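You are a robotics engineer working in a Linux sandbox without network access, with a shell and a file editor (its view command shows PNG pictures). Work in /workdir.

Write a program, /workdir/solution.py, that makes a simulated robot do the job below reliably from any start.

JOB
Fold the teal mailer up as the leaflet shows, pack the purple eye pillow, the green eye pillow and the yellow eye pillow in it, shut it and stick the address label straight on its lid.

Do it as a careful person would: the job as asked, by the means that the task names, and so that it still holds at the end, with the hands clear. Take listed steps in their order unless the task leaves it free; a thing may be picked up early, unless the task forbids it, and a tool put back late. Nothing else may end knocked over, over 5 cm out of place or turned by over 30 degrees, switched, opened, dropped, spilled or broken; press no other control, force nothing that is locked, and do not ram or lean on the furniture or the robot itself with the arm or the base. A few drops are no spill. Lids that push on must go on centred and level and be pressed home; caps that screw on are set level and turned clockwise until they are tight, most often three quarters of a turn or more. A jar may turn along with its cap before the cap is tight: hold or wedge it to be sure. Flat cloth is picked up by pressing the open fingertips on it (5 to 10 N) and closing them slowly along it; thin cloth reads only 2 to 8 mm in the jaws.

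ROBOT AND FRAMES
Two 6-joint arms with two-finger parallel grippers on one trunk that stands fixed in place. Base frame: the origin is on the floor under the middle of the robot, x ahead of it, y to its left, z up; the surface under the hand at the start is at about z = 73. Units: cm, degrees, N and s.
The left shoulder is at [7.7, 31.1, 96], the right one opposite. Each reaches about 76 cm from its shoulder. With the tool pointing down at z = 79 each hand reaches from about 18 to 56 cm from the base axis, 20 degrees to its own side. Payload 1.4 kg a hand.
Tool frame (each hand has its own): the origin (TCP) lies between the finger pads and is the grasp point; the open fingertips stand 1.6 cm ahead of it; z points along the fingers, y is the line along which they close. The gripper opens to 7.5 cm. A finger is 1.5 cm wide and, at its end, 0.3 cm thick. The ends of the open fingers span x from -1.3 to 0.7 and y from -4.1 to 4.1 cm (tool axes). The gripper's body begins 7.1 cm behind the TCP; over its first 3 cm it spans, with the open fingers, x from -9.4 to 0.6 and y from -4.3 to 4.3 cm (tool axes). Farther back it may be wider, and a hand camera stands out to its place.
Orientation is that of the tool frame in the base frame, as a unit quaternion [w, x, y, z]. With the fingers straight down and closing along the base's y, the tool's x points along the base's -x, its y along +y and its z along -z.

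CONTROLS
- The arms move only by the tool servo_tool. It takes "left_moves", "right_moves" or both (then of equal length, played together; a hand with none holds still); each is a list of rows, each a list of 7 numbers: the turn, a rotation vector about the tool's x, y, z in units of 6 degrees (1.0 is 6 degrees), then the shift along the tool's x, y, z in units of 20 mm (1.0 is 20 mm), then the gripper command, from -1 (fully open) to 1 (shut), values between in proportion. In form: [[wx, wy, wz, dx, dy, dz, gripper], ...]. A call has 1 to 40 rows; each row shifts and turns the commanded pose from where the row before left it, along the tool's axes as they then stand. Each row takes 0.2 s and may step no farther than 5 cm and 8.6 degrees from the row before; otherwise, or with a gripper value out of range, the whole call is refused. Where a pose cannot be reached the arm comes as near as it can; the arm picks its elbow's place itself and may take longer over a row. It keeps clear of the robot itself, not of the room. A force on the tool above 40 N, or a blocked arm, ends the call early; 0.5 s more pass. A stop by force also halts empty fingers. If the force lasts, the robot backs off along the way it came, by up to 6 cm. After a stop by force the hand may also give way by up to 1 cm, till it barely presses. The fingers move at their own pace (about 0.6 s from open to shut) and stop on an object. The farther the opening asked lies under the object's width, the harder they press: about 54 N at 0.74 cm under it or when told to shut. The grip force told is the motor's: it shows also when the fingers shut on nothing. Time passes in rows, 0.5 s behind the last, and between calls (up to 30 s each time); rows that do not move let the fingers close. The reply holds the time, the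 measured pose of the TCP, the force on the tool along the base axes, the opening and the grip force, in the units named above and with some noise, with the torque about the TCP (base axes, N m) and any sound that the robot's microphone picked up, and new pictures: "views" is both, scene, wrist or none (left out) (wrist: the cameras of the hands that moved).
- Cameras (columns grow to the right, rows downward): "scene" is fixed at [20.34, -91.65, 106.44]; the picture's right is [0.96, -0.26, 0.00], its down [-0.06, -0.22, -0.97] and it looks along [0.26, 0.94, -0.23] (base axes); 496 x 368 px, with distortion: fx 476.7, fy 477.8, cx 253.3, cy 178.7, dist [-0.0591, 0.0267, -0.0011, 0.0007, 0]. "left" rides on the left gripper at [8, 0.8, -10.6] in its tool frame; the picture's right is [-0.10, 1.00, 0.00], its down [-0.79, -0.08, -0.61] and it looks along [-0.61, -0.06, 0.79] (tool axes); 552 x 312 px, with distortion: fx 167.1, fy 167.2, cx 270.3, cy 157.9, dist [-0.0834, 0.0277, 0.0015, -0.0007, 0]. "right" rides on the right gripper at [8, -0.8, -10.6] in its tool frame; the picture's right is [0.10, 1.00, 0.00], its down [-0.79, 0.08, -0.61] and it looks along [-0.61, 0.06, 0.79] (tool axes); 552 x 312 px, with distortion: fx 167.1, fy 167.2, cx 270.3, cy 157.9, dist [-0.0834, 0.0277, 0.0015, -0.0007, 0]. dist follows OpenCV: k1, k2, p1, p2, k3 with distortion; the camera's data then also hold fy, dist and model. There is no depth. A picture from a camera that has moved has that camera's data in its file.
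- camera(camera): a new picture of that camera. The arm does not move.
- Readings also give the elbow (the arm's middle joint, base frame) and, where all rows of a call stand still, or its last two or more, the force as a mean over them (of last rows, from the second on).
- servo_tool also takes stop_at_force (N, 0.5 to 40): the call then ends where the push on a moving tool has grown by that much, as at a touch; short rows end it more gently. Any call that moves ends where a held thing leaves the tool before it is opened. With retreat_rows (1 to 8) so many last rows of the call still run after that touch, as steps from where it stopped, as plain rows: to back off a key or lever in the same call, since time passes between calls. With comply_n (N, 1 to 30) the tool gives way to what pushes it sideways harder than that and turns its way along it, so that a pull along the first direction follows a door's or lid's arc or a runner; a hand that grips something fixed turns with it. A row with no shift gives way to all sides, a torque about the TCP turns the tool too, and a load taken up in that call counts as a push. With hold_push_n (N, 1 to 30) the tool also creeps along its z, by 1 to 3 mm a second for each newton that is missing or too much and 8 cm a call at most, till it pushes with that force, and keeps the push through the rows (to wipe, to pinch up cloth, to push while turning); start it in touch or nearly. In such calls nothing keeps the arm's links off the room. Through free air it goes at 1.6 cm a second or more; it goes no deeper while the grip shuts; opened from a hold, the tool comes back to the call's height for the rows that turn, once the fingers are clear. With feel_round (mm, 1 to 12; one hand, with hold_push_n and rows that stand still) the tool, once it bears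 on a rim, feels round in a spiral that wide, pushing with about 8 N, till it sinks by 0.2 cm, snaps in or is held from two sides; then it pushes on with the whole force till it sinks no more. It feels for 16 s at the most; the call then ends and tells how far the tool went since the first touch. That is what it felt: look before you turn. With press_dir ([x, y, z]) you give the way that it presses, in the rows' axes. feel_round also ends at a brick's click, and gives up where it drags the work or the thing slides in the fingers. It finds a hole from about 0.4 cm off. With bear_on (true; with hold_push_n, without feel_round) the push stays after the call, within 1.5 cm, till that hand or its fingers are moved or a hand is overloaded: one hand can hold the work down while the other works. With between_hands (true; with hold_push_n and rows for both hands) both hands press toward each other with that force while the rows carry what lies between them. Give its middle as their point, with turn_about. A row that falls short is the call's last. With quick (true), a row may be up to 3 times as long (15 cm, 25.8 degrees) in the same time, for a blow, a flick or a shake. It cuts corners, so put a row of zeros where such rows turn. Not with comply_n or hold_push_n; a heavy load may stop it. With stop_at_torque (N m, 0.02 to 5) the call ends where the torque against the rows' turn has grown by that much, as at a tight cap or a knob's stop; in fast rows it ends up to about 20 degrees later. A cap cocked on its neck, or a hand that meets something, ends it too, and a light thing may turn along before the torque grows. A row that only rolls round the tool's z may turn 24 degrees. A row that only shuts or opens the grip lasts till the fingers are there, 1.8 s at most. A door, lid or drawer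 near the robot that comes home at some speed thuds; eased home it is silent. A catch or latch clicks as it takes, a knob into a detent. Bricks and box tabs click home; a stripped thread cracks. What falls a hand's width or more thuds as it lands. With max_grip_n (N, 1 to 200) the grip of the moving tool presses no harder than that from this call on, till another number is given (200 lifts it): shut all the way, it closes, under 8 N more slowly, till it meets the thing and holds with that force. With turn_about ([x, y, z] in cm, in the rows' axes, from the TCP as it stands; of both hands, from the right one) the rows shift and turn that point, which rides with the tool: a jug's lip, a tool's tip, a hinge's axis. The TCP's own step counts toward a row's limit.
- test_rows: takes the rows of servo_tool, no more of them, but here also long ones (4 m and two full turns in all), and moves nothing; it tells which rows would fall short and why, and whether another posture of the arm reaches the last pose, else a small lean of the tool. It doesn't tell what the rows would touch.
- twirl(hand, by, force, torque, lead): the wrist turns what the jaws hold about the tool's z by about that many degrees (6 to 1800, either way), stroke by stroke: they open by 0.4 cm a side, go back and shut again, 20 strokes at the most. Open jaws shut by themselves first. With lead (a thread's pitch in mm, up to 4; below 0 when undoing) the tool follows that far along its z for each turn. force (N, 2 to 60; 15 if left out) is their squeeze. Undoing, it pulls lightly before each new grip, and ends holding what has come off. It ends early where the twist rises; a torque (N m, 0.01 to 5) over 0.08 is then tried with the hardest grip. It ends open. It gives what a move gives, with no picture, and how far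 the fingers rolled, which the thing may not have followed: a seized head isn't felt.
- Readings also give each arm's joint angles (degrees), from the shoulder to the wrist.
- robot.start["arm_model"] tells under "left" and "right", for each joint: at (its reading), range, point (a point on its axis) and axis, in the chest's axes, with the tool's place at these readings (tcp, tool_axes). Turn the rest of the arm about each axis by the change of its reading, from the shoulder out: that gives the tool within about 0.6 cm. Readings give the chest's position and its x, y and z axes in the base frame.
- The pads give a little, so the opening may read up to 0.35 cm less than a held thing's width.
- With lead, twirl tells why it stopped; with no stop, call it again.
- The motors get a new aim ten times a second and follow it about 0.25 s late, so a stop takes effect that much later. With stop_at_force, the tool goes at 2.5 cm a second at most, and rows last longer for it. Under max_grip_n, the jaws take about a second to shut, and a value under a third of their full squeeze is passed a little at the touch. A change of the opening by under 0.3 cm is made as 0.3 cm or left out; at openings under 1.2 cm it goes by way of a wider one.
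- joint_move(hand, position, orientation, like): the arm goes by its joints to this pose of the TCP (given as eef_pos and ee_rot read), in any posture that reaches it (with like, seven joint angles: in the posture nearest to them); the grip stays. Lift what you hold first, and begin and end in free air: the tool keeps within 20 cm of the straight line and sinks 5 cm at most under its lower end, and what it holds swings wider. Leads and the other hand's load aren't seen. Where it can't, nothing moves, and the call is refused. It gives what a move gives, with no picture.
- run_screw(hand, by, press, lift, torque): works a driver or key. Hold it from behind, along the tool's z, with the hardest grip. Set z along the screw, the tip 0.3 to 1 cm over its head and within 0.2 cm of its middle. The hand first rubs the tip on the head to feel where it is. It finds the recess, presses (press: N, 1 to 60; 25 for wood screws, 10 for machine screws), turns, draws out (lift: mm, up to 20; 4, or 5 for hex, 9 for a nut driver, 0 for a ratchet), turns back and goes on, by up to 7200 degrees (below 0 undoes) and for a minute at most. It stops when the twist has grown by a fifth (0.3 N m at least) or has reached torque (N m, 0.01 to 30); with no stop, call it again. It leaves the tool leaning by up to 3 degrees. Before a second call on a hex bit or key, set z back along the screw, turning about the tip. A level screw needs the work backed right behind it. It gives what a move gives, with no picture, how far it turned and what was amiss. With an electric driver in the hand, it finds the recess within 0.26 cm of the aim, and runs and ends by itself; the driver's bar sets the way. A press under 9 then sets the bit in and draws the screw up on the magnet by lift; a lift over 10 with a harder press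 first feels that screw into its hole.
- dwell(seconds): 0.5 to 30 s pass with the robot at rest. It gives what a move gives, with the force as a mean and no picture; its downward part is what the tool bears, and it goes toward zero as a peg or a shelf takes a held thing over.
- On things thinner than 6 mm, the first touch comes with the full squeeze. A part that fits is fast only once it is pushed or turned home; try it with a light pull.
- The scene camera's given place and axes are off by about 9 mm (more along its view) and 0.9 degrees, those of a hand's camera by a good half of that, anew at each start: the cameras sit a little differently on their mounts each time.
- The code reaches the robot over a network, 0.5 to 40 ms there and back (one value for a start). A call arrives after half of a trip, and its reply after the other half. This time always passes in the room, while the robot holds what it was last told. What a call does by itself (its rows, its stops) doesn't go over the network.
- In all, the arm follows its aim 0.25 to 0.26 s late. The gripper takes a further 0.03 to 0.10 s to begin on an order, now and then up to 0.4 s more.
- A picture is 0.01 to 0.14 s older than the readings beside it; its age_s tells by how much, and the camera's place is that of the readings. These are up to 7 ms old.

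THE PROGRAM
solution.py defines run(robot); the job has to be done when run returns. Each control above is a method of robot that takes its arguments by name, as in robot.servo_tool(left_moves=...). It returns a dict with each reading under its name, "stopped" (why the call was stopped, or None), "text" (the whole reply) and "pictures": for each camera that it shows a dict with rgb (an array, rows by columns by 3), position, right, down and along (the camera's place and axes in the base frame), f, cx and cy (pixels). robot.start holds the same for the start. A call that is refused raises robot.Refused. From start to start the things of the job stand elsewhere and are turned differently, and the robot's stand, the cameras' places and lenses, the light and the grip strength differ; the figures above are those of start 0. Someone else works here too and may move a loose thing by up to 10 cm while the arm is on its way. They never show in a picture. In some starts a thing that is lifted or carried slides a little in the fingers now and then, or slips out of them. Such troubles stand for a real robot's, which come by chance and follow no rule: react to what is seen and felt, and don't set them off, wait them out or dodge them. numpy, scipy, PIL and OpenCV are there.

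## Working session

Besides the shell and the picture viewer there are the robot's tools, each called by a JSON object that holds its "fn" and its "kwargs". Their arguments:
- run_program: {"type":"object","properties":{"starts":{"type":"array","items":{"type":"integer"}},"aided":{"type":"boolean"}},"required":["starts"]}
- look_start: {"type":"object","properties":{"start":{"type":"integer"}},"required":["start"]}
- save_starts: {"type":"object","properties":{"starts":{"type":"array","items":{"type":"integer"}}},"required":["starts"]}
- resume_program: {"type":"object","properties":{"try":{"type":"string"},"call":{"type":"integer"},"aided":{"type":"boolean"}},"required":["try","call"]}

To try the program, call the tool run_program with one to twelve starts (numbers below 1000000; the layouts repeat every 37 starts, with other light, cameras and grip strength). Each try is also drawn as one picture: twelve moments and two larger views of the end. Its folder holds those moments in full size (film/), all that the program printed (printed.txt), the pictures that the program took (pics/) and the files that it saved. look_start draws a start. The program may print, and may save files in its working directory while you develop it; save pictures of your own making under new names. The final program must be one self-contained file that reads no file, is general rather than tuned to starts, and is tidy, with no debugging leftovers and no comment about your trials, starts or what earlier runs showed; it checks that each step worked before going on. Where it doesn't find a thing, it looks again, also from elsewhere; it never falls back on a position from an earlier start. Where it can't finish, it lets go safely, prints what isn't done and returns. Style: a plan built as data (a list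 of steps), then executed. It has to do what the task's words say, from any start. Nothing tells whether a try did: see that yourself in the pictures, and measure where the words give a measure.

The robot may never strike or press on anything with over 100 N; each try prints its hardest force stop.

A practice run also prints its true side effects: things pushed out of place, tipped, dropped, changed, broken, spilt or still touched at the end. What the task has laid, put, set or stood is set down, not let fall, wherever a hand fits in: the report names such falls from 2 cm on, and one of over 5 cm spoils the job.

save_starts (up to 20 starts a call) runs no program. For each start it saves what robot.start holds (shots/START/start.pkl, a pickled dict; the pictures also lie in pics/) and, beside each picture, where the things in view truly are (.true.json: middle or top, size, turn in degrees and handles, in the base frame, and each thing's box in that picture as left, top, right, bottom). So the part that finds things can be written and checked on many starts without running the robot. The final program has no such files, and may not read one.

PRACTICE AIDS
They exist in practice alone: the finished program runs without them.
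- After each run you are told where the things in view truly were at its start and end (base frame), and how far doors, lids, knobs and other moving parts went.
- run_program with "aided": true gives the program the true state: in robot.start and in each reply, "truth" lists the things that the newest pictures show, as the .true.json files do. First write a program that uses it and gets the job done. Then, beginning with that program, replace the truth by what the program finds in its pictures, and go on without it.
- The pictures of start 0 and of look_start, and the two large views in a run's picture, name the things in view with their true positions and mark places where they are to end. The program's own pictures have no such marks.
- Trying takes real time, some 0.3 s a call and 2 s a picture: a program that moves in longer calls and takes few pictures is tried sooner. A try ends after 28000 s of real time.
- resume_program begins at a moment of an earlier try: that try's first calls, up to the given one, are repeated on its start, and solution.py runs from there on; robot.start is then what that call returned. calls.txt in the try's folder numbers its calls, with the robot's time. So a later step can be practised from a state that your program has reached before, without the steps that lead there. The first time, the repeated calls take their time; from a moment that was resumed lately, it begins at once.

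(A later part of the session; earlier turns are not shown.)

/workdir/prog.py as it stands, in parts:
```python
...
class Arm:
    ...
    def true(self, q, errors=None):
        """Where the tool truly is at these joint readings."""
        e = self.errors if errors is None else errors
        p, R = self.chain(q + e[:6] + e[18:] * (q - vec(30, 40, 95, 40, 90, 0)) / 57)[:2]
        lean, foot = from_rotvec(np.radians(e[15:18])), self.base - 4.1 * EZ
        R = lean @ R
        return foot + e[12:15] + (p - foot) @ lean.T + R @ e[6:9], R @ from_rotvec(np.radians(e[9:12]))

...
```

```bash
cd /workdir; cat core.py; cat box.py; cat flat.py | head -60; cat lay.py; cat tips.py; cat viz.py; cat lg.sh; cat crop.py
```

```text
import numpy as np, cv2, pickle, time, glob, copy, re
from scipy.spatial.transform import Rotation as Rot
from scipy.spatial import cKDTree
LOG=None
def log(*a):
    global LOG
    if LOG is None: LOG=open('log.txt','w')
    np.set_printoptions(precision=2,suppress=True,linewidth=220)
    print(*[round(float(x),2) if isinstance(x,float) else x for x in a],file=LOG,flush=True)
EX,EY,EZ=np.eye(3); O3=np.zeros(3)
HANDS=('left','right'); SIDE={'left':1,'right':-1}; OTHER={'left':'right','right':'left'}
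def A(*v): return np.array(v,float)
def sind(a): return np.sin(np.radians(a))
def cosd(a): return np.cos(np.radians(a))
def rv(v): return Rot.from_rotvec(np.asarray(v,float)).as_matrix()
def logR(R): return Rot.from_matrix(R).as_rotvec()
def unit(v): v=np.asarray(v,float); return v/np.linalg.norm(v,axis=-1,keepdims=True)
def rot(axis,deg): return rv(np.multiply.outer(np.radians(deg),unit(axis)))
def quat(q): return Rot.from_quat([q[1],q[2],q[3],q[0]]).as_matrix()
def cross(a,b): return np.cross(a,b)
def tr(R): return np.swapaxes(R,-1,-2)
def mv(R,v): return (R@np.asarray(v,float)[...,None])[...,0]
def frame(z,x=None,y=None):
    z=unit(z)
    if x is not None: x=np.asarray(x,float); x=unit(x-z*(x@z)); y=cross(z,x)
    else: y=np.asarray(y,float); y=unit(y-z*(y@z)); x=cross(y,z)
    return np.column_stack([x,y,z])
KP=A(80,80,80,10,10,10)
RANGE=A((-148,173),(-88,118),(2,175),(-88,88),(2,178),(-118,118))
PLAY=A(.22,.32,.3,.28,.3,.25)
WRIST=A(4.4,0,16.63); FORE=A(-6,0,24.5)
def hand_balls(o,k):
    S=[]
    for s in(-1,1):
        for z,xm,th in((1.3,-.9,.35),(0,-1.6,.6),(-1.5,-2.6,1.0),(-3,-4,1.4),(-4.5,-5.6,1.9),(-6,-7.6,2.4)):
            r=max(th/2,.3); S+=[(x,s*(o/2+th/2),z,r,0) for x in np.linspace(xm+r,.6-r,max(2,int((.6-xm)/1.2)))]
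    S+=[(x,y,-8.6,1.6,1) for x in(-7.9,-5.5,-3.3,-.9) for y in(-3.3,-1.1,1.1,3.3)]
    S+=[(-4.4,0,z,3,2) for z in(-12,-14.5,-17,-19)]+[(x,0,-11,1,3) for x in(0,2,4,6)]+[(8.5,.8*k,-11.2,1.8,3)]
    return np.array(S)
NAMES=['finger','plate','motor','camera','wrist','forearm','upper']
class Arm:
    def __init__(s,start,h):
        s.k=SIDE[h]; s.base=A(*start['chest position'])+A(6,30*s.k,0); s.x=np.zeros(24); s.dp=O3; s.dR=np.eye(3)
    def chain(s,q):
        q=np.moveaxis(q,-1,0); R1=rot(EZ,-s.k*q[0]); R2,R3,R4=(R1@rot(EY,a) for a in np.cumsum(q[1:4],0)); R5=R4@rot(EX,s.k*(90-q[4])); R=R5@rot(EZ,-s.k*q[5])
        P2=s.base+2*R1[...,0]; P3=P2+26.4*R2[...,2]; P4=P3+R3@FORE; P5=P4+7.39*R4[...,2]
        return P5+R@WRIST,R,np.stack([P2*0+s.base,P2,P3,P4,P5,P5],-2),np.stack([-s.k*R1[...,2],R1[...,1],R1[...,1],R1[...,1],-s.k*R4[...,0],-s.k*R[...,2]],-2)
    def inverse(s,p,R):
        C=p-R@WRIST-s.base; yaw=np.degrees(np.arctan2(C[...,1],C[...,0])); M=rot(EZ,-yaw)@R
        pitch=np.degrees(np.arctan2(M[...,0,2],M[...,2,2])+np.pi/4)%360-45
        r=np.hypot(C[...,0],C[...,1])-2-7.39*sind(pitch); z=C[...,2]-7.39*cosd(pitch); L=np.linalg.norm(FORE)
        bend=np.arccos(np.clip((r*r+z*z-26.4**2-L*L)/(2*26.4*L),-1,1))
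        q2=np.degrees(np.arctan2(r,z)-np.arctan2(L*np.sin(bend),26.4+L*np.cos(bend))); q3=np.degrees(bend-np.arctan2(FORE[0],FORE[2]))
        return np.stack([-s.k*yaw,q2,q3,pitch-q2-q3,90+s.k*np.degrees(np.arcsin(np.clip(M[...,1,2],-1,1))),-s.k*np.degrees(np.arctan2(M[...,1,0],M[...,1,1]))],-1)
    def model(s,q,x):
        p,R,P,Ax=s.chain(q+x[:6]+x[18:24]*(q-A(30,40,95,40,90,0))/57); B=rv(np.radians(x[15:18])); R=B@R; o=s.base-4.1*EZ
        return o+x[12:15]+(p-o)@B.T+R@x[6:9],R@rv(np.radians(x[9:12]))
    def true(s,q): p,R=s.model(q,s.x); return p+s.dp,s.dR@R
    def solve(s,p,R):
        pn,Rn=p,R
        for _ in range(6):
            q=s.inverse(pn,Rn); pt,Rt=s.true(q); pn=pn+p-pt; Rn=R@tr(Rt)@Rn
        return q
    def nearest(s,p,R,at=O3):
        """as solve, but within the joints' ranges: the point `at` keeps its place and the orientation gives"""
        q=s.solve(p,R); lo,hi=RANGE[:,0]+2.5,RANGE[:,1]-2.5; lo[2]=24
        if ((q>=lo)&(q<=hi)).all(): return q
        for _ in range(12):
            q=np.clip(q,lo,hi); pt,Rt=s.true(q); _,_,P,Ax=s.chain(q); x=pt+Rt@at
            e=np.concatenate([p+R@at-x,2*logR(R@tr(Rt))],-1); J=np.concatenate([cross(Ax,x[...,None,:]-P),2*Ax],-1); free=np.ones(q.shape,bool)
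            for _ in range(3):
                K=J*free[...,None]; d=np.linalg.solve(K@tr(K)+.02*np.eye(6),K@e[...,None])[...,0]; free&=~((q<=lo)&(d<0)|(q>=hi)&(d>0))
            q=q+np.clip(np.degrees(d)*free,-15,15)
        return np.clip(q,lo,hi)
    def miss(s,q,p,R,at=O3):
        pt,Rt=s.true(q); return np.max(np.linalg.norm(p+R@at-pt-Rt@at,axis=-1)),np.degrees(np.max(np.linalg.norm(logR(R@tr(Rt)),axis=-1)))
    def margin(s,q):
        m=np.minimum(q-RANGE[:,0],RANGE[:,1]-q); m[...,2]=np.minimum(m[...,2],q[...,2]-25); return m
    def sag(s,q,F,at,T=O3):
        p,R,P,Ax=s.chain(q); return np.degrees((mv(cross(Ax,(p+mv(R,at))[...,None,:]-P),F)/100+mv(Ax,T))/KP)
    def balls(s,q,o):
        p,R=s.true(q); _,_,P,Ax=s.chain(q); H=hand_balls(o,s.k); t=np.linspace(0,1,8)[:,None]; P=P[...,None,:]; Ax=Ax[...,None,:]
        d=unit(P[...,3,:,:]-P[...,2,:,:]); k=P[...,2,:,:]+d*1.4+cross(d,Ax[...,2,:,:])*5.8
        C=np.concatenate([p[...,None,:]+H[:,:3]@tr(R),P[...,4,:,:]+s.k*5.45*Ax[...,4,:,:],P[...,3,:,:],k+(P[...,3,:,:]-k)*t,P[...,1,:,:]+(P[...,2,:,:]-P[...,1,:,:])*t],-2)
        return C,np.r_[H[:,3],3.4,4,[3.3]*8,[3.8]*8],np.r_[H[:,4],4,4,[5]*8,[6]*8].astype(int)
class W:
    """waypoint: tool point `at` at p, orientation R, opening o, pushing with F"""
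    def __init__(s,p,R,o=None,at=O3,F=O3,T=O3,joint=False,card=None): s.card=card;s.joint=joint;s.p=np.array(p,float);s.R=R;s.o=o;s.at=np.array(at,float);s.F=np.array(F,float);s.T=np.array(T,float)
    def point(s,at=O3): return s.p+s.R@(np.asarray(at,float)-s.at)
    def but(s,d=O3,**k):
        w=copy.copy(s); w.p=w.p+d; w.joint=False
        for a,v in k.items(): setattr(w,a,np.array(v,float) if a in('F','T','p') else v)
        return w
class Block:
    def __init__(s,c,yaw,size,room=1.,lean=0): s.c=A(*c); s.R=rot(EZ,yaw)@rot(EY,lean); s.half=A(*size)/2; s.room=room; s.yaw=yaw
    def distance(s,P):
        d=np.abs((P-s.c)@s.R)-s.half; return np.linalg.norm(np.maximum(d,0),axis=-1)+np.minimum(d.max(-1),0)
def tip(y=0.,x=-.2): return A(x,y,1.6)
def gaps(arm,q,o,other=None,cloud=None,fingers=False,blocks={}):
    """room to spare, by kind: all above 0 is good"""
    q=np.atleast_2d(q); C,r,n=arm.balls(q,o); m=arm.margin(q).min(0); out={'q%d'%(m.argmin()+1):(m.min()-4)/3}
    def put(name,D,sel): D=np.where(sel,D,99).min(0); out[name+':'+NAMES[n[D.argmin()]]]=D.min()
    put('table',C[...,2]-r-74.2,n>0)
    put('shelf',np.hypot(np.maximum(C[...,0]-16.5,0),np.maximum(C[...,2]-83.4,0))-r-2,n<5)
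    put('shoulder',np.linalg.norm(np.maximum(np.abs(np.abs(C)-A(8,30,90))-A(7,5,9),0),axis=-1)-r-2,n<4)
    if other is not None: put('arm',(np.linalg.norm(C[:,:,None]-other[0],axis=-1)-other[1]).min(-1)-r-2.2,n>=0)
    for k,c in (cloud or {}).items(): put(k,cKDTree(c).query(C)[0]-r-.5,n>=(0 if fingers else 1))
    for k,b in blocks.items(): put(k,b.distance(C)-r-b.room,n>=0)
    return out
def worst(g,lim=0): return ' '.join(f'{k}={v:.1f}' for k,v in sorted(g.items(),key=lambda e:e[1]) if v<lim)
SKIP=('pictures','text','truth','arm_model')
class Bot:
    def __init__(s,robot):
        s.r=robot; s.last=robot.start; s.mock=type(robot).__name__=='Mock'
        if s.mock: KP[:]=1e5; PLAY[:]=0
        s.arm={h:Arm(robot.start,h) for h in HANDS}
        s.clicks=0; s.cmd={}; s.way={}; s.qw={}; s.truth={}; s.t0=time.time(); s.rec=[]; s.mem={}; s.hist=[]; s.mount={}; s.watch=None; s.lead={}; s.trim={}
        for h in HANDS: s.sync(h); s.way[h].o=7.5
        s.note(robot.start)
        if s.last['clock']>0:
            best=None
            for f in sorted(glob.glob('/workdir/runs/*/state2.pkl'))[::-1]:
                for e in pickle.load(open(f,'rb')):
                    if abs(e['last']['clock']-s.last['clock'])<.35 and all(np.abs(np.array(e['last'][h+'_eef_pos'])-s.last[h+'_eef_pos']).max()<.25 for h in HANDS): best=e
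                if best: break
            if best: s.__dict__.update({k:v for k,v in best.items() if k!='last'})
            log('resumed',best is not None)
    def save(s):
        if s.mock: return
        s.hist.append(copy.deepcopy(dict(last={k:v for k,v in s.last.items() if k not in SKIP},**{k:getattr(s,k) for k in('cmd','way','qw','mem','arm','mount','lead','trim')})))
        pickle.dump(s.hist,open('state2.pkl','wb'))
    def note(s,r):
        if r.get('truth'): s.pillows=[t for t in r['truth'] if t['name']=='eye pillow']
        for t in r.get('truth') or []: s.truth[t['name'].replace('teal mailer ','')]=t
    def read(s,h): return np.array(s.last[h+'_eef_pos']),quat(s.last[h+'_ee_rot'])
    def q(s,h): return s.arm[h].inverse(*s.read(h))
    def pose(s,h): return s.arm[h].true(s.q(h))
    def point(s,h,at): p,R=s.pose(h); return p+R@at
    def force(s,h): return np.array(s.last[h+'_ft_force'])
    def push(s,h,at=None):
        """force at the tool point from the joints' lag"""
        a=s.arm[h]; q=s.q(h); qc=a.inverse(*s.cmd[h]); p,R,P,Ax=a.chain(q)
        J=cross(Ax,p+R@(s.way[h].at if at is None else at)-P)/100; w=A(1,1,1,3,3,3)
        return np.linalg.lstsq(J*w[:,None],np.radians(qc-q)*KP*w,rcond=None)[0]
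    def sync(s,h):
        o=s.way[h].o if h in s.way else None
        s.cmd[h]=s.read(h); s.qw[h]=s.q(h); s.way[h]=W(*s.pose(h),o); s.lead[h]=np.zeros(6); s.trim[h]=np.zeros(6)
    def rebase(s,h):
        """after the arm's model changed"""
        w=s.way[h]; p,R=s.arm[h].true(s.qw[h]); s.way[h]=w.but(p=p+R@w.at,R=R)
    def took(s,r):
        s.last=r; s.note(r); s.clicks=getattr(s,'clicks',0)+r['text'].count('click')
        extra=[l for l in r['text'].split('\n') if l and not l.startswith(('left_','right_','clock','chest','left joints','right joints','stops so far'))]
        if extra or r['stopped']: log('   !!',r['stopped'] or extra)
        return r
    def path(s,way,speed,turn):
        """joint angles, loaded joint angles and opening, row by row"""
        n=len(next(iter(way.values()))); cur={h:s.way[h] for h in way}; q={h:s.qw[h] for h in way}; out={h:([],[],[]) for h in way}
        for i in range(n):
            k=1; end={}
            for h in way:
                a,b=cur[h],way[h][i]; end[h]=s.arm[h].nearest(b.point(),b.R,b.at)
                if b.o is None: b=way[h][i]=b.but(o=a.o)
                k=max(k,np.abs(end[h]-q[h]).max()/max(turn,40)*5,np.linalg.norm(b.p-a.point(b.at))/speed*5,np.degrees(np.linalg.norm(logR(a.R.T@b.R)))/turn*5,np.linalg.norm(b.F-a.F)/4)
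            k=int(np.ceil(k-1e-3)); t=np.arange(1,k+1)[:,None]/k
            for h in way:
                a,b=cur[h],way[h][i]; arm=s.arm[h]; R=a.R@rv(logR(a.R.T@b.R)*t)
                p=a.point(b.at)*(1-t)+b.p*t-R@b.at; Q=q[h]+(end[h]-q[h])*t if b.joint else arm.nearest(p,R,b.at); miss=arm.miss(end[h],b.point(),b.R,b.at)
                if s.watch: s.watch(h,Q,b)
                if miss[1]>1.5 or miss[0]>.1: (print if s.mock else log)('   near limit',h,b.p.round(),np.round(miss,1),end[h].round())
                if not s.mock and (miss[0]>1 or miss[1]>15): raise RuntimeError('unreachable')
                if b.joint: s.trim[h]=np.zeros(6)
                lead=[]
                for d in np.diff(Q,axis=0,prepend=[q[h]]): s.lead[h]=np.clip(s.lead[h]+1.5*d,-PLAY,PLAY); lead.append(s.lead[h])
                out[h][0].extend(Q); out[h][1].extend(Q+lead+s.trim[h]+arm.sag(Q,a.F*(1-t),a.at,a.T*(1-t))+arm.sag(Q,b.F*t,b.at,b.T*t)); out[h][2].extend([b.o]*k)
                cur[h]=b; q[h]=end[h]
        return out,cur,q
    def rows(s,goals):
        """the rows that lead through these commanded poses, and for each row the goal that it serves"""
        out={h:[] for h in goals}; cmd={h:s.cmd[h] for h in goals}; serves=[]
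        for i in range(len(next(iter(goals.values())))):
            step={h:(g[i][0]-cmd[h][0],logR(cmd[h][1].T@g[i][1])) for h,g in goals.items()}
            m=int(max(max(np.linalg.norm(d)/4.8,np.degrees(np.linalg.norm(w))/8.4) for d,w in step.values()))+1; serves+=[i]*m
            for h,(d,w) in step.items():
                out[h]+=[[float(x) for x in(*(np.degrees(w)/6/m),*((cmd[h][1]@rv(w*l/m)).T@d/m/2),np.clip(1-goals[h][i][2]/3.75,-1,1))] for l in range(m)]
                cmd[h]=goals[h][i][:2]
        return out,serves
    def move(s,speed=10,turn=35,hold=0,**kw):
        way={h:kw.pop(h) for h in HANDS if h in kw}; way={h:list(w) if isinstance(w,(list,tuple)) else [w] for h,w in way.items()}
        path,cur,q=s.path(way,speed,turn); goals={h:list(zip(*s.arm[h].chain(np.array(path[h][1]))[:2],path[h][2])) for h in way}
        goals={h:g+g[-1:]*hold for h,g in goals.items()}; kept=dict(s.cmd); s.sounds=[]; bad=False
        for attempt in range(6):
            rows,serves=s.rows(goals)
            for a in range(0,len(serves),40):
                r=s.took(s.r.servo_tool(**{h+'_moves':rows[h][a:a+40] for h in goals},**kw))
                bad=r['stopped'] or 'out of reach' in r['text']
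                if bad: break
            if 'held thing' not in (r['stopped'] or ''): break
            i=serves[min(a+int(re.search(r'row (\d+)',r['stopped'])[1])-1,len(serves)-1)]; goals={h:g[i:] for h,g in goals.items()}; n=len(next(iter(goals.values())))
            for h in HANDS: s.cmd[h]=s.read(h); goals.setdefault(h,[(*kept[h],s.way[h].o)]*n)
        s.way.update(cur); s.qw.update(q); s.cmd.update({h:g[-1][:2] for h,g in goals.items()})
        if bad:
            for h in (HANDS if r['stopped'] else way): s.sync(h)
        s.save()
        if 'out of reach' in r['text']: raise RuntimeError('fell short')
        return not bad
    def settle(s,h,tol=.12):
        w=s.way[h]
        for i in range(3):
            p,R=s.pose(h); miss=max(np.linalg.norm(p+R@w.at-w.p),np.linalg.norm(logR(R@w.R.T))*10); log('    settle',h,p+R@w.at-w.p,np.degrees(logR(R@w.R.T)))
            if miss<tol: break
            s.trim[h]=s.trim[h]+s.qw[h]-s.q(h); s.move(**{h:w.but()})
    def wait(s,t): s.took(s.r.dwell(seconds=t)); s.save()
    def look(s,cam):
        r=s.r.camera(camera=cam); s.note(r)
        s.rec.append(dict(cam=cam,pic=r['pictures'][cam],read={k:v for k,v in s.last.items() if k not in SKIP},truth=r.get('truth')))
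        pickle.dump(s.rec,open('rec.pkl','wb'))
        return r['pictures'][cam]
    def state(s,tag='',cams=('scene',),hands=HANDS):
        s.truth={}
        for c in cams: s.look(c)
        m=s.truth.get('teal mailer',{})
        log(f'[{tag}] t={s.last["clock"]} n={len(s.rec)}',m.get('centre'),m.get('yaw'),m.get('tilt'),' '.join(''.join(w[0] for w in k.split())+('' if 'wing' not in k else 'g')+'=%d'%round(v['now']) for k,v in sorted(s.truth.items()) if 'now' in v and abs(v['now'])>1))
        for h in hands:
            w=s.way[h]; p,R=s.pose(h)
            log('    ',h,'err',p+R@w.at-w.p,np.degrees(logR(R@w.R.T)).round(1),'push',s.push(h).round(1),'o',s.last[h+'_opening'],s.last[h+'_grip_force'],'q',s.q(h).round())
from core import *
T=.15
def mirror(half): return half+[(u,-v) for u,v in half[::-1]]
def make():
    P={'base':(None,None,None,mirror([(-6.65,10.8),(6.65,10.8)])),
       'front':('base',(-6.65,0),(-1,0),mirror([(-6.65,10.5),(-13.12,10.5)])),
       'back':('base',(6.65,0),(1,0),mirror([(6.65,10.5),(13.16,10.5)])),
       'lid':('back',(13.16,0),(1,0),mirror([(13.16,9.7),(26.1,9.7)])),
       'tuck':('lid',(26.1,0),(1,0),mirror([(26.1,9.3),(30.3,9.1),(31.28,8.67),(31.88,7.6)]))}
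    for s,n in((1,'L'),(-1,'R')):
        m=lambda pts,k=1:[(k*u,s*v) for u,v in pts]
        ear=[(6.9,10.5),(6.9,16.1),(7.3,16.52),(11.3,16.52),(12.78,14.1),(12.92,10.5)]
        P['fear'+n]=('front',(0,s*10.5),(0,s),m(ear,-1)); P['bear'+n]=('back',(0,s*10.5),(0,s),m(ear))
        P['outer'+n]=('base',(0,s*10.8),(0,s),m([(-6.8,10.8),(-6.8,17.33),(6.8,17.33),(6.8,10.8)]))
        P['top'+n]=('outer'+n,(0,s*17.33),(0,s),m([(-6.8,17.33),(-6.8,18.01),(6.8,18.01),(6.8,17.33)]))
        P['inner'+n]=('top'+n,(0,s*18.01),(0,s),m([(-6.43,18.01),(-6.18,24.27),(6.18,24.27),(6.43,18.01)]))
        P['wing'+n]=('lid',(0,s*9.7),(0,s),m([(13.3,9.7),(14.3,11.88),(16.5,13.82),(18.7,15.04),(23.3,15.04),(25.2,9.7)]))
    return P
PANELS=make()
TRUE={'front':'front wall','back':'back wall','lid':'lid','tuck':'tuck flap'}
for n,w in(('L','left'),('R','right')): TRUE.update({'fear'+n:w+' front ear','bear'+n:w+' back ear','outer'+n:w+' outer wall','top'+n:w+' wall top','inner'+n:w+' inner wall','wing'+n:w+' lid wing'})
class Box:
    def __init__(s,c,yaw): s.c=np.array([c[0],c[1],73.]); s.yaw=yaw; s.a={n:0. for n in PANELS}
    @property
    def M(s): return rot(EZ,s.yaw)
    def P(s,u,v,z=0): return s.c+s.M@A(u,v,z)
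    def D(s,u,v,z=0): return s.M@A(u,v,z)
    def frames(s,**over):
        """for each panel (R,t): flat (u,v,height over the card's middle) to the base frame"""
        a={**s.a,**over}; F={}
        for n,(par,H,out,poly) in PANELS.items():
            if par is None: F[n]=(s.M,s.c+T*EZ); continue
            R,t=F[par]; r=rot(A(out[1],-out[0],0),a[n]); H=A(*H,0); F[n]=(R@r,t+R@(H-r@H))
        return F
    def on(s,n,u,v,w=0,**over): R,t=s.frames(**over)[n]; return t+R@A(u,v,w)
    def cloud(s,step=.7):
        out={}
        for n,(R,t) in s.frames().items():
            if n not in GRID:
                p=np.array(PANELS[n][3],np.float32); lo,hi=p.min(0),p.max(0)
                g=[(u,v) for u in np.linspace(lo[0],hi[0],int((hi[0]-lo[0])/step)+2) for v in np.linspace(lo[1],hi[1],int((hi[1]-lo[1])/step)+2) if cv2.pointPolygonTest(p,(float(u),float(v)),True)>-.1]
                GRID[n]=np.c_[np.array(g),np.zeros(len(g))]
            out[n]=t+GRID[n]@R.T
        return out
GRID={}
from core import *
from fit import fitpose,samples
from tips import mount,findtips,tri
H=[(-13.12,1.0),(-13.12,10.4),None,(-12.92,10.7),(-12.78,14.1),(-11.3,16.5),(-7.3,16.5),None,(-6.43,18.1),(-6.18,24.27),(-4.9,24.27),None,(-2.2,24.27),(2.2,24.27),None,(4.9,24.27),(6.18,24.27),(6.43,18.1),None,(7.3,16.53),(11.3,16.53),(12.78,14.1),(12.86,12.2),None,(14.3,11.88),(16.5,13.82),(18.7,15.04),(23.3,15.04),(25.13,9.9),None,(26.2,9.3),(30.3,9.1),(31.28,8.67),(31.88,7.6),(31.88,0)]
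P2,N2=samples(H)
def cal30(b):
    """dev only: the calibration of start 30"""
    X={'right':[-0.71,-0.36,1.01,-0.6,-1.63,2.61,-0.18,0,0,-0.82,0.11,0.08,0.14,0.01,-0.48,0.06,-0.67,-0.08,-0.35,0.27,-0.69,-0.88,-0.62,0.03],'left':[0.51,0.15,0.27,1.97,-1.32,-3.03,-0.11,0.05,-0.04,-0.33,-0.15,-0.02,1.31,-0.13,-0.51,0.22,-0.75,-0.06,-0.48,0.05,-0.49,-0.67,-0.21,0.1]}
    d=pickle.load(open('/workdir/shots/30/start.pkl','rb'))
    for h in HANDS:
        a=b.arm[h]; a.x=np.array(X[h]); a.x[:6]+=a.x[18:]*(A(30,40,95,40,90,0)-np.array(pickle.load(open("/workdir/shots/0/start.pkl","rb"))["arm_model"][h]["at"])[[0,1,3,4,5,6]])/57
        mp,mR=mount(d['pictures'][h],np.array(d[h+'_eef_pos']),quat(d[h+'_ee_rot']))
        t={'right':A(-.08,.14,2.5),'left':A(.55,.03,1.13)}[h]; b.mount[h]=(A(.6,0,1.55)-(t-mp)*7.95/7.74,mR); b.sync(h)
def locate(b,h,c,M,use=True):
    if type(b.r).__name__=='Mock': return
    pic=b.look(h); p,R=b.pose(h); mp,mR=b.mount[h]
    Rc,pc,n,res=fitpose(pic,M.T@R@mR,M.T@(p+R@mp-c),P2,N2,(10,6,4,3))
    R2=M@Rc@mR.T; p2=c+M@pc-R2@mp; log('  locate',h,n,res,p2-p,np.degrees(logR(R2@R.T)))
    if use and n>40: a=b.arm[h]; a.dp=a.dp+p2-p; a.dR=R2@R.T@a.dR; b.rebase(h)
import json,numpy as np,cv2
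from core import *
from flat import H
def things(n):
    T=[]
    for c in('scene','left','right'):
        for t in json.load(open(f'/workdir/shots/{n}/pics/000_{c}.true.json'))['things']:
            if not any(t['name']==u['name'] and t.get('centre')==u.get('centre') for u in T): T.append(t)
    return T
if __name__=='__main__':
    s=2.4; tiles=[]
    for n in range(37):
        im=np.full((int(80*s),int(130*s),3),255,np.uint8); px=lambda p:np.int32(np.c_[(68-np.array(p)[:,1])*s,(88-np.array(p)[:,0])*s])
        T=things(n); cv2.line(im,*map(tuple,px([[16.5,40],[16.5,-40]])),(0,0,0),2)
        for t in T:
            if 'size' not in t or 'centre' not in t: continue
            c=np.array(t['centre'][:2]); R=rot(EZ,t['yaw'])[:2,:2]
            if t['name']=='teal mailer':
                h=np.array([p for p in H if p]); h=np.r_[h,h[::-1]*[1,-1]]; cv2.fillPoly(im,[px(c+h@rot(EZ,t['yaw']+90)[:2,:2].T)],(170,170,0)); m=t
            else:
                q=np.array([[1,1],[1,-1],[-1,-1],[-1,1]])*np.array(t['size'][:2])/2
                cv2.fillPoly(im,[px(c+q@R.T)],{'eye pillow':(200,0,200),'address label':(0,0,255),'label feeder':(90,90,90)}.get(t['name'],(0,160,255)))
                if t['name']=='address label': cv2.polylines(im,[px(c+(np.array([[6,6],[6,-6],[-6,-6],[-6,6]])+[0,3.8])@R.T)],True,(0,0,0))
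                if t['name']=='foam insert':
                    e=c[0]-16.5; cv2.line(im,*map(tuple,px([[e,68],[e,-62]])),(0,120,0),1); cv2.line(im,*map(tuple,px([[e+50,20],[e+50,-30]])),(0,120,0),1)
        cv2.putText(im,f"{n} {m['centre'][:2]} {m['yaw']+90:.0f}",(3,12),0,.42,(0,0,0)); cv2.rectangle(im,(0,0),im.shape[1::-1],(0,0,0)); tiles.append(im)
    tiles+=[tiles[0]*0]*5
    cv2.imwrite('v/a.png',np.vstack([np.hstack(tiles[i*6:i*6+6]) for i in range(7)]))
def blocks(T):
    B={}
    for t in T:
        if t['name']=='eye pillow': B['pillow%d'%len(B)]=Block(t['centre'],t['yaw'],t['size'],0)
        if t['name']=='address label':
            B['label']=Block(t['centre'],t['yaw'],(6,9,.3)); B['feeder']=Block(A(*t['centre'][:2],76.75)+rot(EZ,t['yaw'])@A(0,3.8,0),t['yaw'],(12,12,7.5))
        if t['name']=='foam insert': B['foam']=Block(t['centre'],t['yaw'],t['size'])
    return B
import numpy as np,cv2,pickle
from cam import *
from kin import *
from lib import quat
def mount(c,pt,Rt): return Rt.T@(np.array(c['position'])-pt),Rt.T@Rot.from_matrix(CR(c)).as_matrix()
def findtips(c,mp,mR,o,T=None):
    """pixel places of the two finger ends"""
    out=[]; f=c['rgb'].astype(np.float32)
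    for s in(-1,1):
        y=s*(o/2+.12); u=proj(c,[.5,y,1.55],mR,mp); d=unit(u-proj(c,[-.1,y,.3],mR,mp)); n=np.array([d[1],-d[0]])
        a,b=np.meshgrid(np.arange(-16,12,.25),np.arange(-14,14,.25),indexing='ij')
        uv=(u+a[...,None]*d+b[...,None]*n).astype(np.float32); w=cv2.remap(f,uv[...,0],uv[...,1],cv2.INTER_CUBIC)
        bg=np.median(w[-20:].reshape(-1,3),0); ch=bg-bg.mean()
        t=(w@ch)/(bg@ch) if ch.std()>6 else w.mean(2)/bg.mean()
        lo=np.percentile(t[:24],8); m=(t<(1+lo)/2).astype(np.uint8)
        k,lab,st,_=cv2.connectedComponentsWithStats(m)
        if k<2: out.append(None); continue
        m=lab==1+st[1:,4].argmax(); rows=np.where(m.sum(1)>=4)[0]
        if len(rows)==0: out.append(None); continue
        top=rows.max(); sl=m[max(top-14,0):top-3]
        if top<20 or top>100 or not 8<sl.sum(1).mean()<30: out.append(None); continue
        out.append(u+a[top,0]*d+b[0][np.where(sl)[1]].mean()*n)
    return out
def tri(c,px,mp,mR,sep):
    cc=dict(c,right=mR[:,0],down=mR[:,1],along=mR[:,2]); d=ray(cc,px); d/=np.linalg.norm(d[:,[0,2]],axis=1)[:,None]
    k=sep/(d[1,1]-d[0,1]); return mp+k*d.mean(0)
if __name__=='__main__':
    np.set_printoptions(precision=2,suppress=True,linewidth=200)
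    rec=pickle.load(open('runs/014_start30/rec.pkl','rb'))
    for e in rec[:28]:
        h=e['cam'];mp,mR=mount(e['pic'],np.array(e['read'][h+'_eef_pos']),quat(e['read'][h+'_ee_rot'])); t=findtips(e['pic'],mp,mR,7.5)
        print(h,t,tri(e['pic'],t,mp,mR,7.74) if all(x is not None for x in t) else '')
    A=[]
    for n in range(40):
        d=pickle.load(open(f'shots/{n}/start.pkl','rb'))
        for h in('left','right'):
            c=d['pictures'][h];mp,mR=mount(c,np.array(d[h+'_eef_pos']),quat(d[h+'_ee_rot'])); t=findtips(c,mp,mR,7.5)
            if all(x is not None for x in t): A.append(np.r_[tri(c,t,mp,mR,7.74),mp[0],abs(mp[1]),mp[2],c['f'],c['cx']])
    A=np.array(A);print(len(A),np.median(A,0),A.std(0),1.48*np.median(np.abs(A-np.median(A,0)),0));print(np.corrcoef(A[:,:6].T))
from prog import *
def draw(card,view,k=2,crop=None):
    im=cv2.resize(np.uint8(view.rgb[...,::-1]),None,fx=k,fy=k,interpolation=cv2.INTER_CUBIC)
    px,n,backed,_,_=visible_edges(card,view)
    if len(px):
        off,found=find_edges(view,px,n,backed,np.zeros(len(px))+.3)
        for p,b,o,f in zip(px,backed,off,found):
            cv2.circle(im,tuple(np.int32((p+.5)*k*16-8)),14,(0,0,255) if not f or abs(o)>1.5 else (255,0,255) if b else (0,255,255),-1,cv2.LINE_AA,4)
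    return im
def sheet(T,cols,size=(552,312),f='/workdir/v/a.png'):
    T=[cv2.resize(t,size,interpolation=cv2.INTER_AREA) for t in T]; T+=[T[0]*0]*(-len(T)%cols)
    cv2.imwrite(f,np.vstack([np.hstack(T[i:i+cols]) for i in range(0,len(T),cols)]))
#!/bin/bash
d=$(ls -d /workdir/runs/* | tail -1); tail -${1:-30} $d/log.txt | grep -v settle | sed -E "s/ q \[.*//; s/  */ /g; s/, 73.1\]/]/; ${2:+s/ ($2)=-?[0-9]+//g}" | cut -c1-170; tail -1 $d/calls.txt
import cv2,numpy as np,sys,glob
d=sorted(glob.glob('/workdir/runs/'+(sys.argv[1] if sys.argv[1]!='.' else '')+'*'))[-1]; fs=sorted(glob.glob(d+'/pics/*.png')); k=float(sys.argv[2]); cols=int(sys.argv[3]); T=[]
for n in sys.argv[4:]:
    f=fs[int(n)]; im=cv2.imread(f)
    if 'scene' in f: im=im[80:340,90:420]
    else: im=cv2.resize(im[:,78:474],(330,260),interpolation=cv2.INTER_AREA)
    im=cv2.resize(im,None,fx=k,fy=k,interpolation=cv2.INTER_CUBIC); cv2.putText(im,n,(5,18),0,.6,(0,255,255),2); T.append(im)
T+=[T[0]*0]*(-len(T)%cols); cv2.imwrite('/workdir/v/a.png',np.vstack([np.hstack(T[i:i+cols]) for i in range(0,len(T),cols)]))
```

```bash
cd /workdir; cat cal2.py; cat mock.py; cat solution.py; python3 -c "
import pickle,numpy as np
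np.set_printoptions(precision=1,suppress=True,linewidth=200)
rec=pickle.load(open('runs/014_start30/rec.pkl','rb'))
print(len(rec))
for e in rec:
    h=e['cam']
    if h!='scene': print(h,np.array(e['read'][h+'_eef_pos']),np.array(e['read'][h+'_joint angles']),e['read']['clock'])
print(rec[0]['pic'].keys())
"; python3 -c "
import json
print(json.load(open('/workdir/shots/0/pics/000_left.true.json'))['things'][:6])"
```

```text
import numpy as np,pickle,sys
from fit import *
from tips import *
from lib import START0,quat,logR
from scipy.optimize import least_squares
np.set_printoptions(precision=2,suppress=True,linewidth=200)
H=[(-13.12,1.0),(-13.12,10.4),None,(-12.92,10.7),(-12.78,14.1),(-11.3,16.5),(-7.3,16.5),None,(-6.43,18.1),(-6.18,24.27),(-4.9,24.27),None,(-2.2,24.27),(2.2,24.27),None,(4.9,24.27),(6.18,24.27),(6.43,18.1),None,(7.3,16.53),(11.3,16.53),(12.78,14.1),(12.86,12.2),None,(14.3,11.88),(16.5,13.82),(18.7,15.04),(23.3,15.04),(25.13,9.9),None,(26.2,9.3),(30.3,9.1),(31.28,8.67),(31.88,7.6),(31.88,0)]
P2,N2=samples(H); N=np.c_[N2,np.zeros(len(N2))]
rec=pickle.load(open('runs/014_start30/rec.pkl','rb')); poses=pickle.load(open('poses.pkl','rb'))
c0,M=np.array([36.7,-.6,73]),rot([0,0,1],2.2)
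def grav(a,q):
    p,R,P,A=a.fk(q,True); tau=np.zeros(6)
    for k,pt,m in((1,(P[1]+P[2])/2,1.2),(2,(P[2]+P[3])/2+[0,0,0],1.0),(3,P[4],.45),(4,P[5],.4),(5,p+R@[-3.5,0,-9],.7)):
        for j in range(k+1): tau[j]+=A[j]@np.cross((pt-P[j])/100,[0,0,-9.81*m])
    return tau
for h in('right','left'):
    a=Arm(START0,h); obs=[]; prev=None
    tip={'right':np.array([-.08,.14,2.5]),'left':np.array([.55,.03,1.13])}[h]
    for i,e in enumerate(rec[:28]):
        if e['cam']!=h: continue
        c=e['pic'];R,p,n,res=fitpose(c,*poses[i][:2],P2,N2,(4,3))
        r=e['read']; q=np.array(r[h+'_joint angles'])[[0,1,3,4,5,6]]; pt,Rt=np.array(r[h+'_eef_pos']),quat(r[h+'_ee_rot'])
        mp,mR=mount(c,pt,Rt); t=mp+(tip-mp)*7.95/7.74; mp=mp+np.array([.6,0,1.55])-t
        sg=np.sign(q-prev) if prev is not None else np.zeros(6); prev=q
        Rw=M@R@mR.T; pw=M@p+c0-Rw@mp
        q,_,_=a.ik(pt,Rt,q); q2,e1,e2=a.ik(pw,Rw,q)
        obs.append(dict(q=q,g=grav(a,q),sg=sg,R=Rw,p=pw,n=n))
        print(h,i,n,round(res,2),'q',q.round(),'dq',q2-q,'g',obs[-1]['g'],'dp',pw-pt)
    def tool(o,x):
        dq=x[:6]+x[12:18]*o['g']+x[24:30]*np.tanh(o['g']/.1)+x[30:36]*o['sg']+x[36:42]*(o['q']-a.at)/57
        pt,Rt=a.fk(o['q']+dq)
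        B=rv(np.radians(x[21:24])); pt=a.pt[0]+x[18:21]+B@(pt-a.pt[0]);Rt=B@Rt
        return pt+Rt@x[6:9],Rt@rv(np.radians(x[9:12]))
    base=list(range(12))+list(range(18,24))
    for name,use in(('off+mount',range(12)),('+base',base),('+base+flex',base+list(range(12,18))),('+base+play',base+list(range(24,30))),('+base+dir',base+list(range(30,36))),('+base+scale',base+list(range(36,42))),('all',range(42))):
        use=list(use); sig=np.r_[[3]*6,[.1]*3,[.5]*3,[.3]*3,[1]*3,[.7]*3,[1]*3,[.5]*12,[1]*6]
        def full(y): x=np.zeros(42);x[use]=y;return x
        def res(o,x):
            p,R=tool(o,x); return np.r_[(o['p']-p)/.1,np.degrees(logR(o['R']@R.T))/.3]
        r0=np.array([res(o,np.zeros(42)) for o in obs]); x=np.zeros(len(use))
        for it in range(2):
            r0=np.array([res(o,full(x)) for o in obs]); J=np.stack([(np.array([res(o,full(x+e*.01)) for o in obs])-r0)/.01 for e in np.eye(len(use))],-1)
            def solve(k): 
                Jk=J[k].reshape(-1,len(use)); return -np.linalg.solve(Jk.T@Jk+np.diag(1/sig[use]**2),Jk.T@r0[k].ravel()+x/sig[use]**2)
            good=[i for i,o in enumerate(obs) if o['n']>60]
            E=np.array([r0[i]+J[i]@solve([k for k in good if k!=i]) for i in good])*np.r_[[.1]*3,[.3]*3]
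            x=x+solve(good)
        print(h,name,'LOO rms',np.sqrt((E**2).mean(0)),x)
"""Kinematic dry run of solution.py: reach and clearance only."""
import sys,json,pickle,runpy,os
sys.path.insert(0,'/workdir')
from core import *
class Mock:
    class Refused(Exception): pass
    def __init__(s,n,last=None):
        s.start=pickle.load(open(f'/workdir/shots/{n}/start.pkl','rb')); s.arm={h:Arm(s.start,h) for h in HANDS}
        if last: s.start.update(last)
        s.start['truth']=sum([json.load(open(f'/workdir/shots/{n}/pics/000_{c}.true.json'))['things'] for c in('scene','left','right')],[])
        s.c={h:(np.array(s.start[h+'_eef_pos']),quat(s.start[h+'_ee_rot'])) for h in HANDS}; s.o={h:s.start[h+'_opening'] for h in HANDS}; s.t=0; s.n=0
    def reply(s):
        r=dict(stopped=None,text='',clock=round(s.t,1),truth=s.start['truth'],pictures=s.start['pictures'])
        for h,(p,R) in s.c.items():
            x=Rot.from_matrix(R).as_quat(); r.update({h+'_eef_pos':list(p),h+'_ee_rot':[x[3],*x[:3]],h+'_ft_force':[0,0,0],h+'_opening':s.o[h],h+'_grip_force':0})
        return r
    def camera(s,camera): return s.reply()
    def dwell(s,seconds): s.t+=seconds; return s.reply()
    def servo_tool(s,left_moves=None,right_moves=None,**k):
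        s.n+=1
        for h,m in(('left',left_moves),('right',right_moves)):
            for w in np.array(m or []):
                p,R=s.c[h]; assert np.linalg.norm(w[3:6])*2<=5 and np.linalg.norm(w[:3])*6<=8.6
                s.c[h]=(p+R@w[3:6]*2,R@rv(np.radians(w[:3]*6)));s.o[h]=(1-w[6])*3.75
        s.t+=.5+.2*len(left_moves or right_moves); return s.reply()
if __name__=='__main__':
    os.makedirs('/tmp/mock',exist_ok=True); os.chdir('/tmp/mock'); last=None
    if len(sys.argv)>2: 
        d=glob.glob('/workdir/runs/'+sys.argv[2]+'*')[0]; t=[float(l.split()[1]) for l in open(d+'/calls.txt') if l.split()[0]==sys.argv[3]][0]
        last=min(pickle.load(open(d+'/state2.pkl','rb')),key=lambda e:abs(e['last']['clock']-t))['last']
    m=Mock(int(sys.argv[1]),last)
    try: runpy.run_path('/workdir/solution.py')['run'](m)
    except RuntimeError as e: print(e); os.system('tail -2 log.txt')
    print('dry run:',m.n,'calls',round(m.t),'s')
import sys; sys.path.insert(0,'/workdir')
from ops import *
def run(robot):
    s=Job(robot); b=s.b; s.see('start')
    try: s.stick(-1)
    except RuntimeError as e: log(e)
34
right [30.  -0.3 92.1] [46.4 32.1  0.  76.7 71.3 90.3 46.1] 2.9
right [37.8  0.3 86. ] [39.8 49.7  0.  61.1 69.1 89.8 40.2] 4.4
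right [45.1 -5.8 82. ] [30.6 60.8  0.  49.3 69.4 89.8 10.6] 5.9
right [ 33.  -14.2  79.8] [24.1 42.4  0.  94.4 57.7 84.3 22.8] 7.6
right [35.1 -8.  80. ] [ 42.   36.7   0.   98.4  44.8  89.9 -46.9] 10.9
right [35.   1.9 78.1] [ 46.8  35.6   0.  106.5  13.6  84.4 -12.5] 12.9
right [38.   6.  81.9] [ 49.   30.7   0.  114.4  -9.7  92.5   2.9] 14.4
right [ 32.1 -11.7  79.1] [ 27.2  23.9   0.  122.3  32.7  90.2  87. ] 18.3
right [29.9 -8.1 78.1] [ 23.6  27.4   0.  131.    5.8  58.5  28.6] 21.1
right [ 30.1 -14.   77.9] [ 41.7  47.4   0.   94.4  63.  114.8  47.1] 23.8
right [ 47.9 -11.9  80.1] [ 15.1  37.9   0.  100.9  14.5  65.8  -3.7] 26.5
right [28.1 -4.1 77. ] [ 63.3  31.6   0.  121.3  15.1 111.9 -28.8] 29.7
right [27.9 -4.  77.1] [ 46.6  51.7   0.   83.5  62.6  72.6 -46.4] 32.0
right [ 44.9 -22.   78.9] [  5.3  36.9   0.  101.   39.1  60.4 -84. ] 34.5
left [30.  -0.1 92.2] [46.5 32.   0.  76.7 70.7 89.5 46.3] 43.3
left [38.   0.1 86.1] [39.5 49.3  0.  61.4 69.1 90.1 39.5] 44.8
left [44.9  6.1 82. ] [30.7 60.4  0.  50.2 69.5 90.7 11.1] 46.4
left [33.  14.2 79.7] [24.1 42.7  0.  93.9 58.2 84.2 22.7] 48.1
left [35.1  8.  80.1] [ 42.1  36.5   0.   98.7  44.6  90.1 -46.8] 51.4
left [35.1 -1.9 78.3] [ 46.7  35.3   0.  106.8  13.3  84.2 -12.4] 53.4
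left [37.9 -5.9 81.8] [ 49.1  30.7   0.  114.5  -9.5  92.7   2.7] 54.9
left [32.1 11.8 79. ] [ 27.   24.2   0.  121.9  33.   89.9  86.8] 58.8
left [29.8  8.1 78.1] [ 23.7  27.6   0.  130.7   6.3  58.5  28.9] 61.6
left [30.  14.  77.9] [ 41.8  46.9   0.   95.1  62.2 115.   47. ] 64.3
left [47.9 11.9 80. ] [ 15.2  38.2   0.  100.3  15.4  66.3  -3.6] 67.0
left [28.3  3.9 77. ] [ 63.4  31.4   0.  121.9  13.6 112.  -28.8] 70.2
left [28.   4.1 77. ] [ 46.5  52.    0.   83.4  62.6  72.8 -46.3] 72.5
left [45.  22.1 79. ] [  5.2  37.5   0.  100.   40.2  60.6 -84.3] 75.1
right [52.2 -6.1 92. ] [28.  55.3  0.  36.5 70.4 98.8 26.7] 85.4
right [56.2 -4.1 96.4] [ 31.   47.    0.   47.2  51.3 109.   25.6] 87.0
right [ 58.2 -13.9  88.2] [18.1 54.   0.  49.1 52.6 97.5 16.7] 89.1
right [ 42.3 -27.9  91.6] [ 3.  31.2  0.  79.2 69.6 90.1  3.3] 92.0
right [ 40.1 -29.6  85.7] [-1.8 29.5  0.  95.8 55.3 89.8 17.9] 93.6
right [ 38.1 -24.   81.7] [ 15.4  11.7   0.  133.4  11.5 108.2  36.7] 95.3
dict_keys(['position', 'right', 'down', 'along', 'f', 'cx', 'cy', 'fy', 'dist', 'model', 'age_s', 'rgb'])
[{'name': 'teal mailer', 'centre': [36.6, -9.5, 73.1], 'size': [21.6, 13.3, 0.3], 'yaw': -86.0, 'tilt': 0, 'foot_top_z': [73.0, 73.3], 'box': [12, 120, 127, 174]}, {'name': 'eye pillow', 'centre': [33.2, 30.1, 73.9], 'size': [5.4, 11.8, 1.8], 'yaw': -172.0, 'tilt': 0, 'foot_top_z': [73.0, 74.8], 'box': [181, 103, 231, 135]}, {'name': 'teal mailer inside', 'top': [37.0, -9.5, 73.3], 'size': [17.2, 10.6], 'yaw': -86.0}, {'name': 'eye pillow', 'centre': [45.2, 27.2, 73.9], 'size': [5.4, 11.8, 1.8], 'yaw': 16.0, 'tilt': 0, 'foot_top_z': [73.0, 74.8], 'box': [188, 148, 222, 173]}, {'name': 'eye pillow', 'centre': [61.6, 17.0, 73.9], 'size': [5.4, 11.8, 1.8], 'yaw': -49.0, 'tilt': 0, 'foot_top_z': [73.0, 74.8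]}, {'name': 'address label', 'centre': [47.6, -43.8, 80.5], 'size': [6.0, 9.0, 0.0], 'yaw': -122.0, 'tilt': 0, 'foot_top_z': [80.4, 80.6], 'box': [-89, 198, -4, 227]}]
```

```bash
cd /workdir; python3 lay.py
```

```text
(no output)
```

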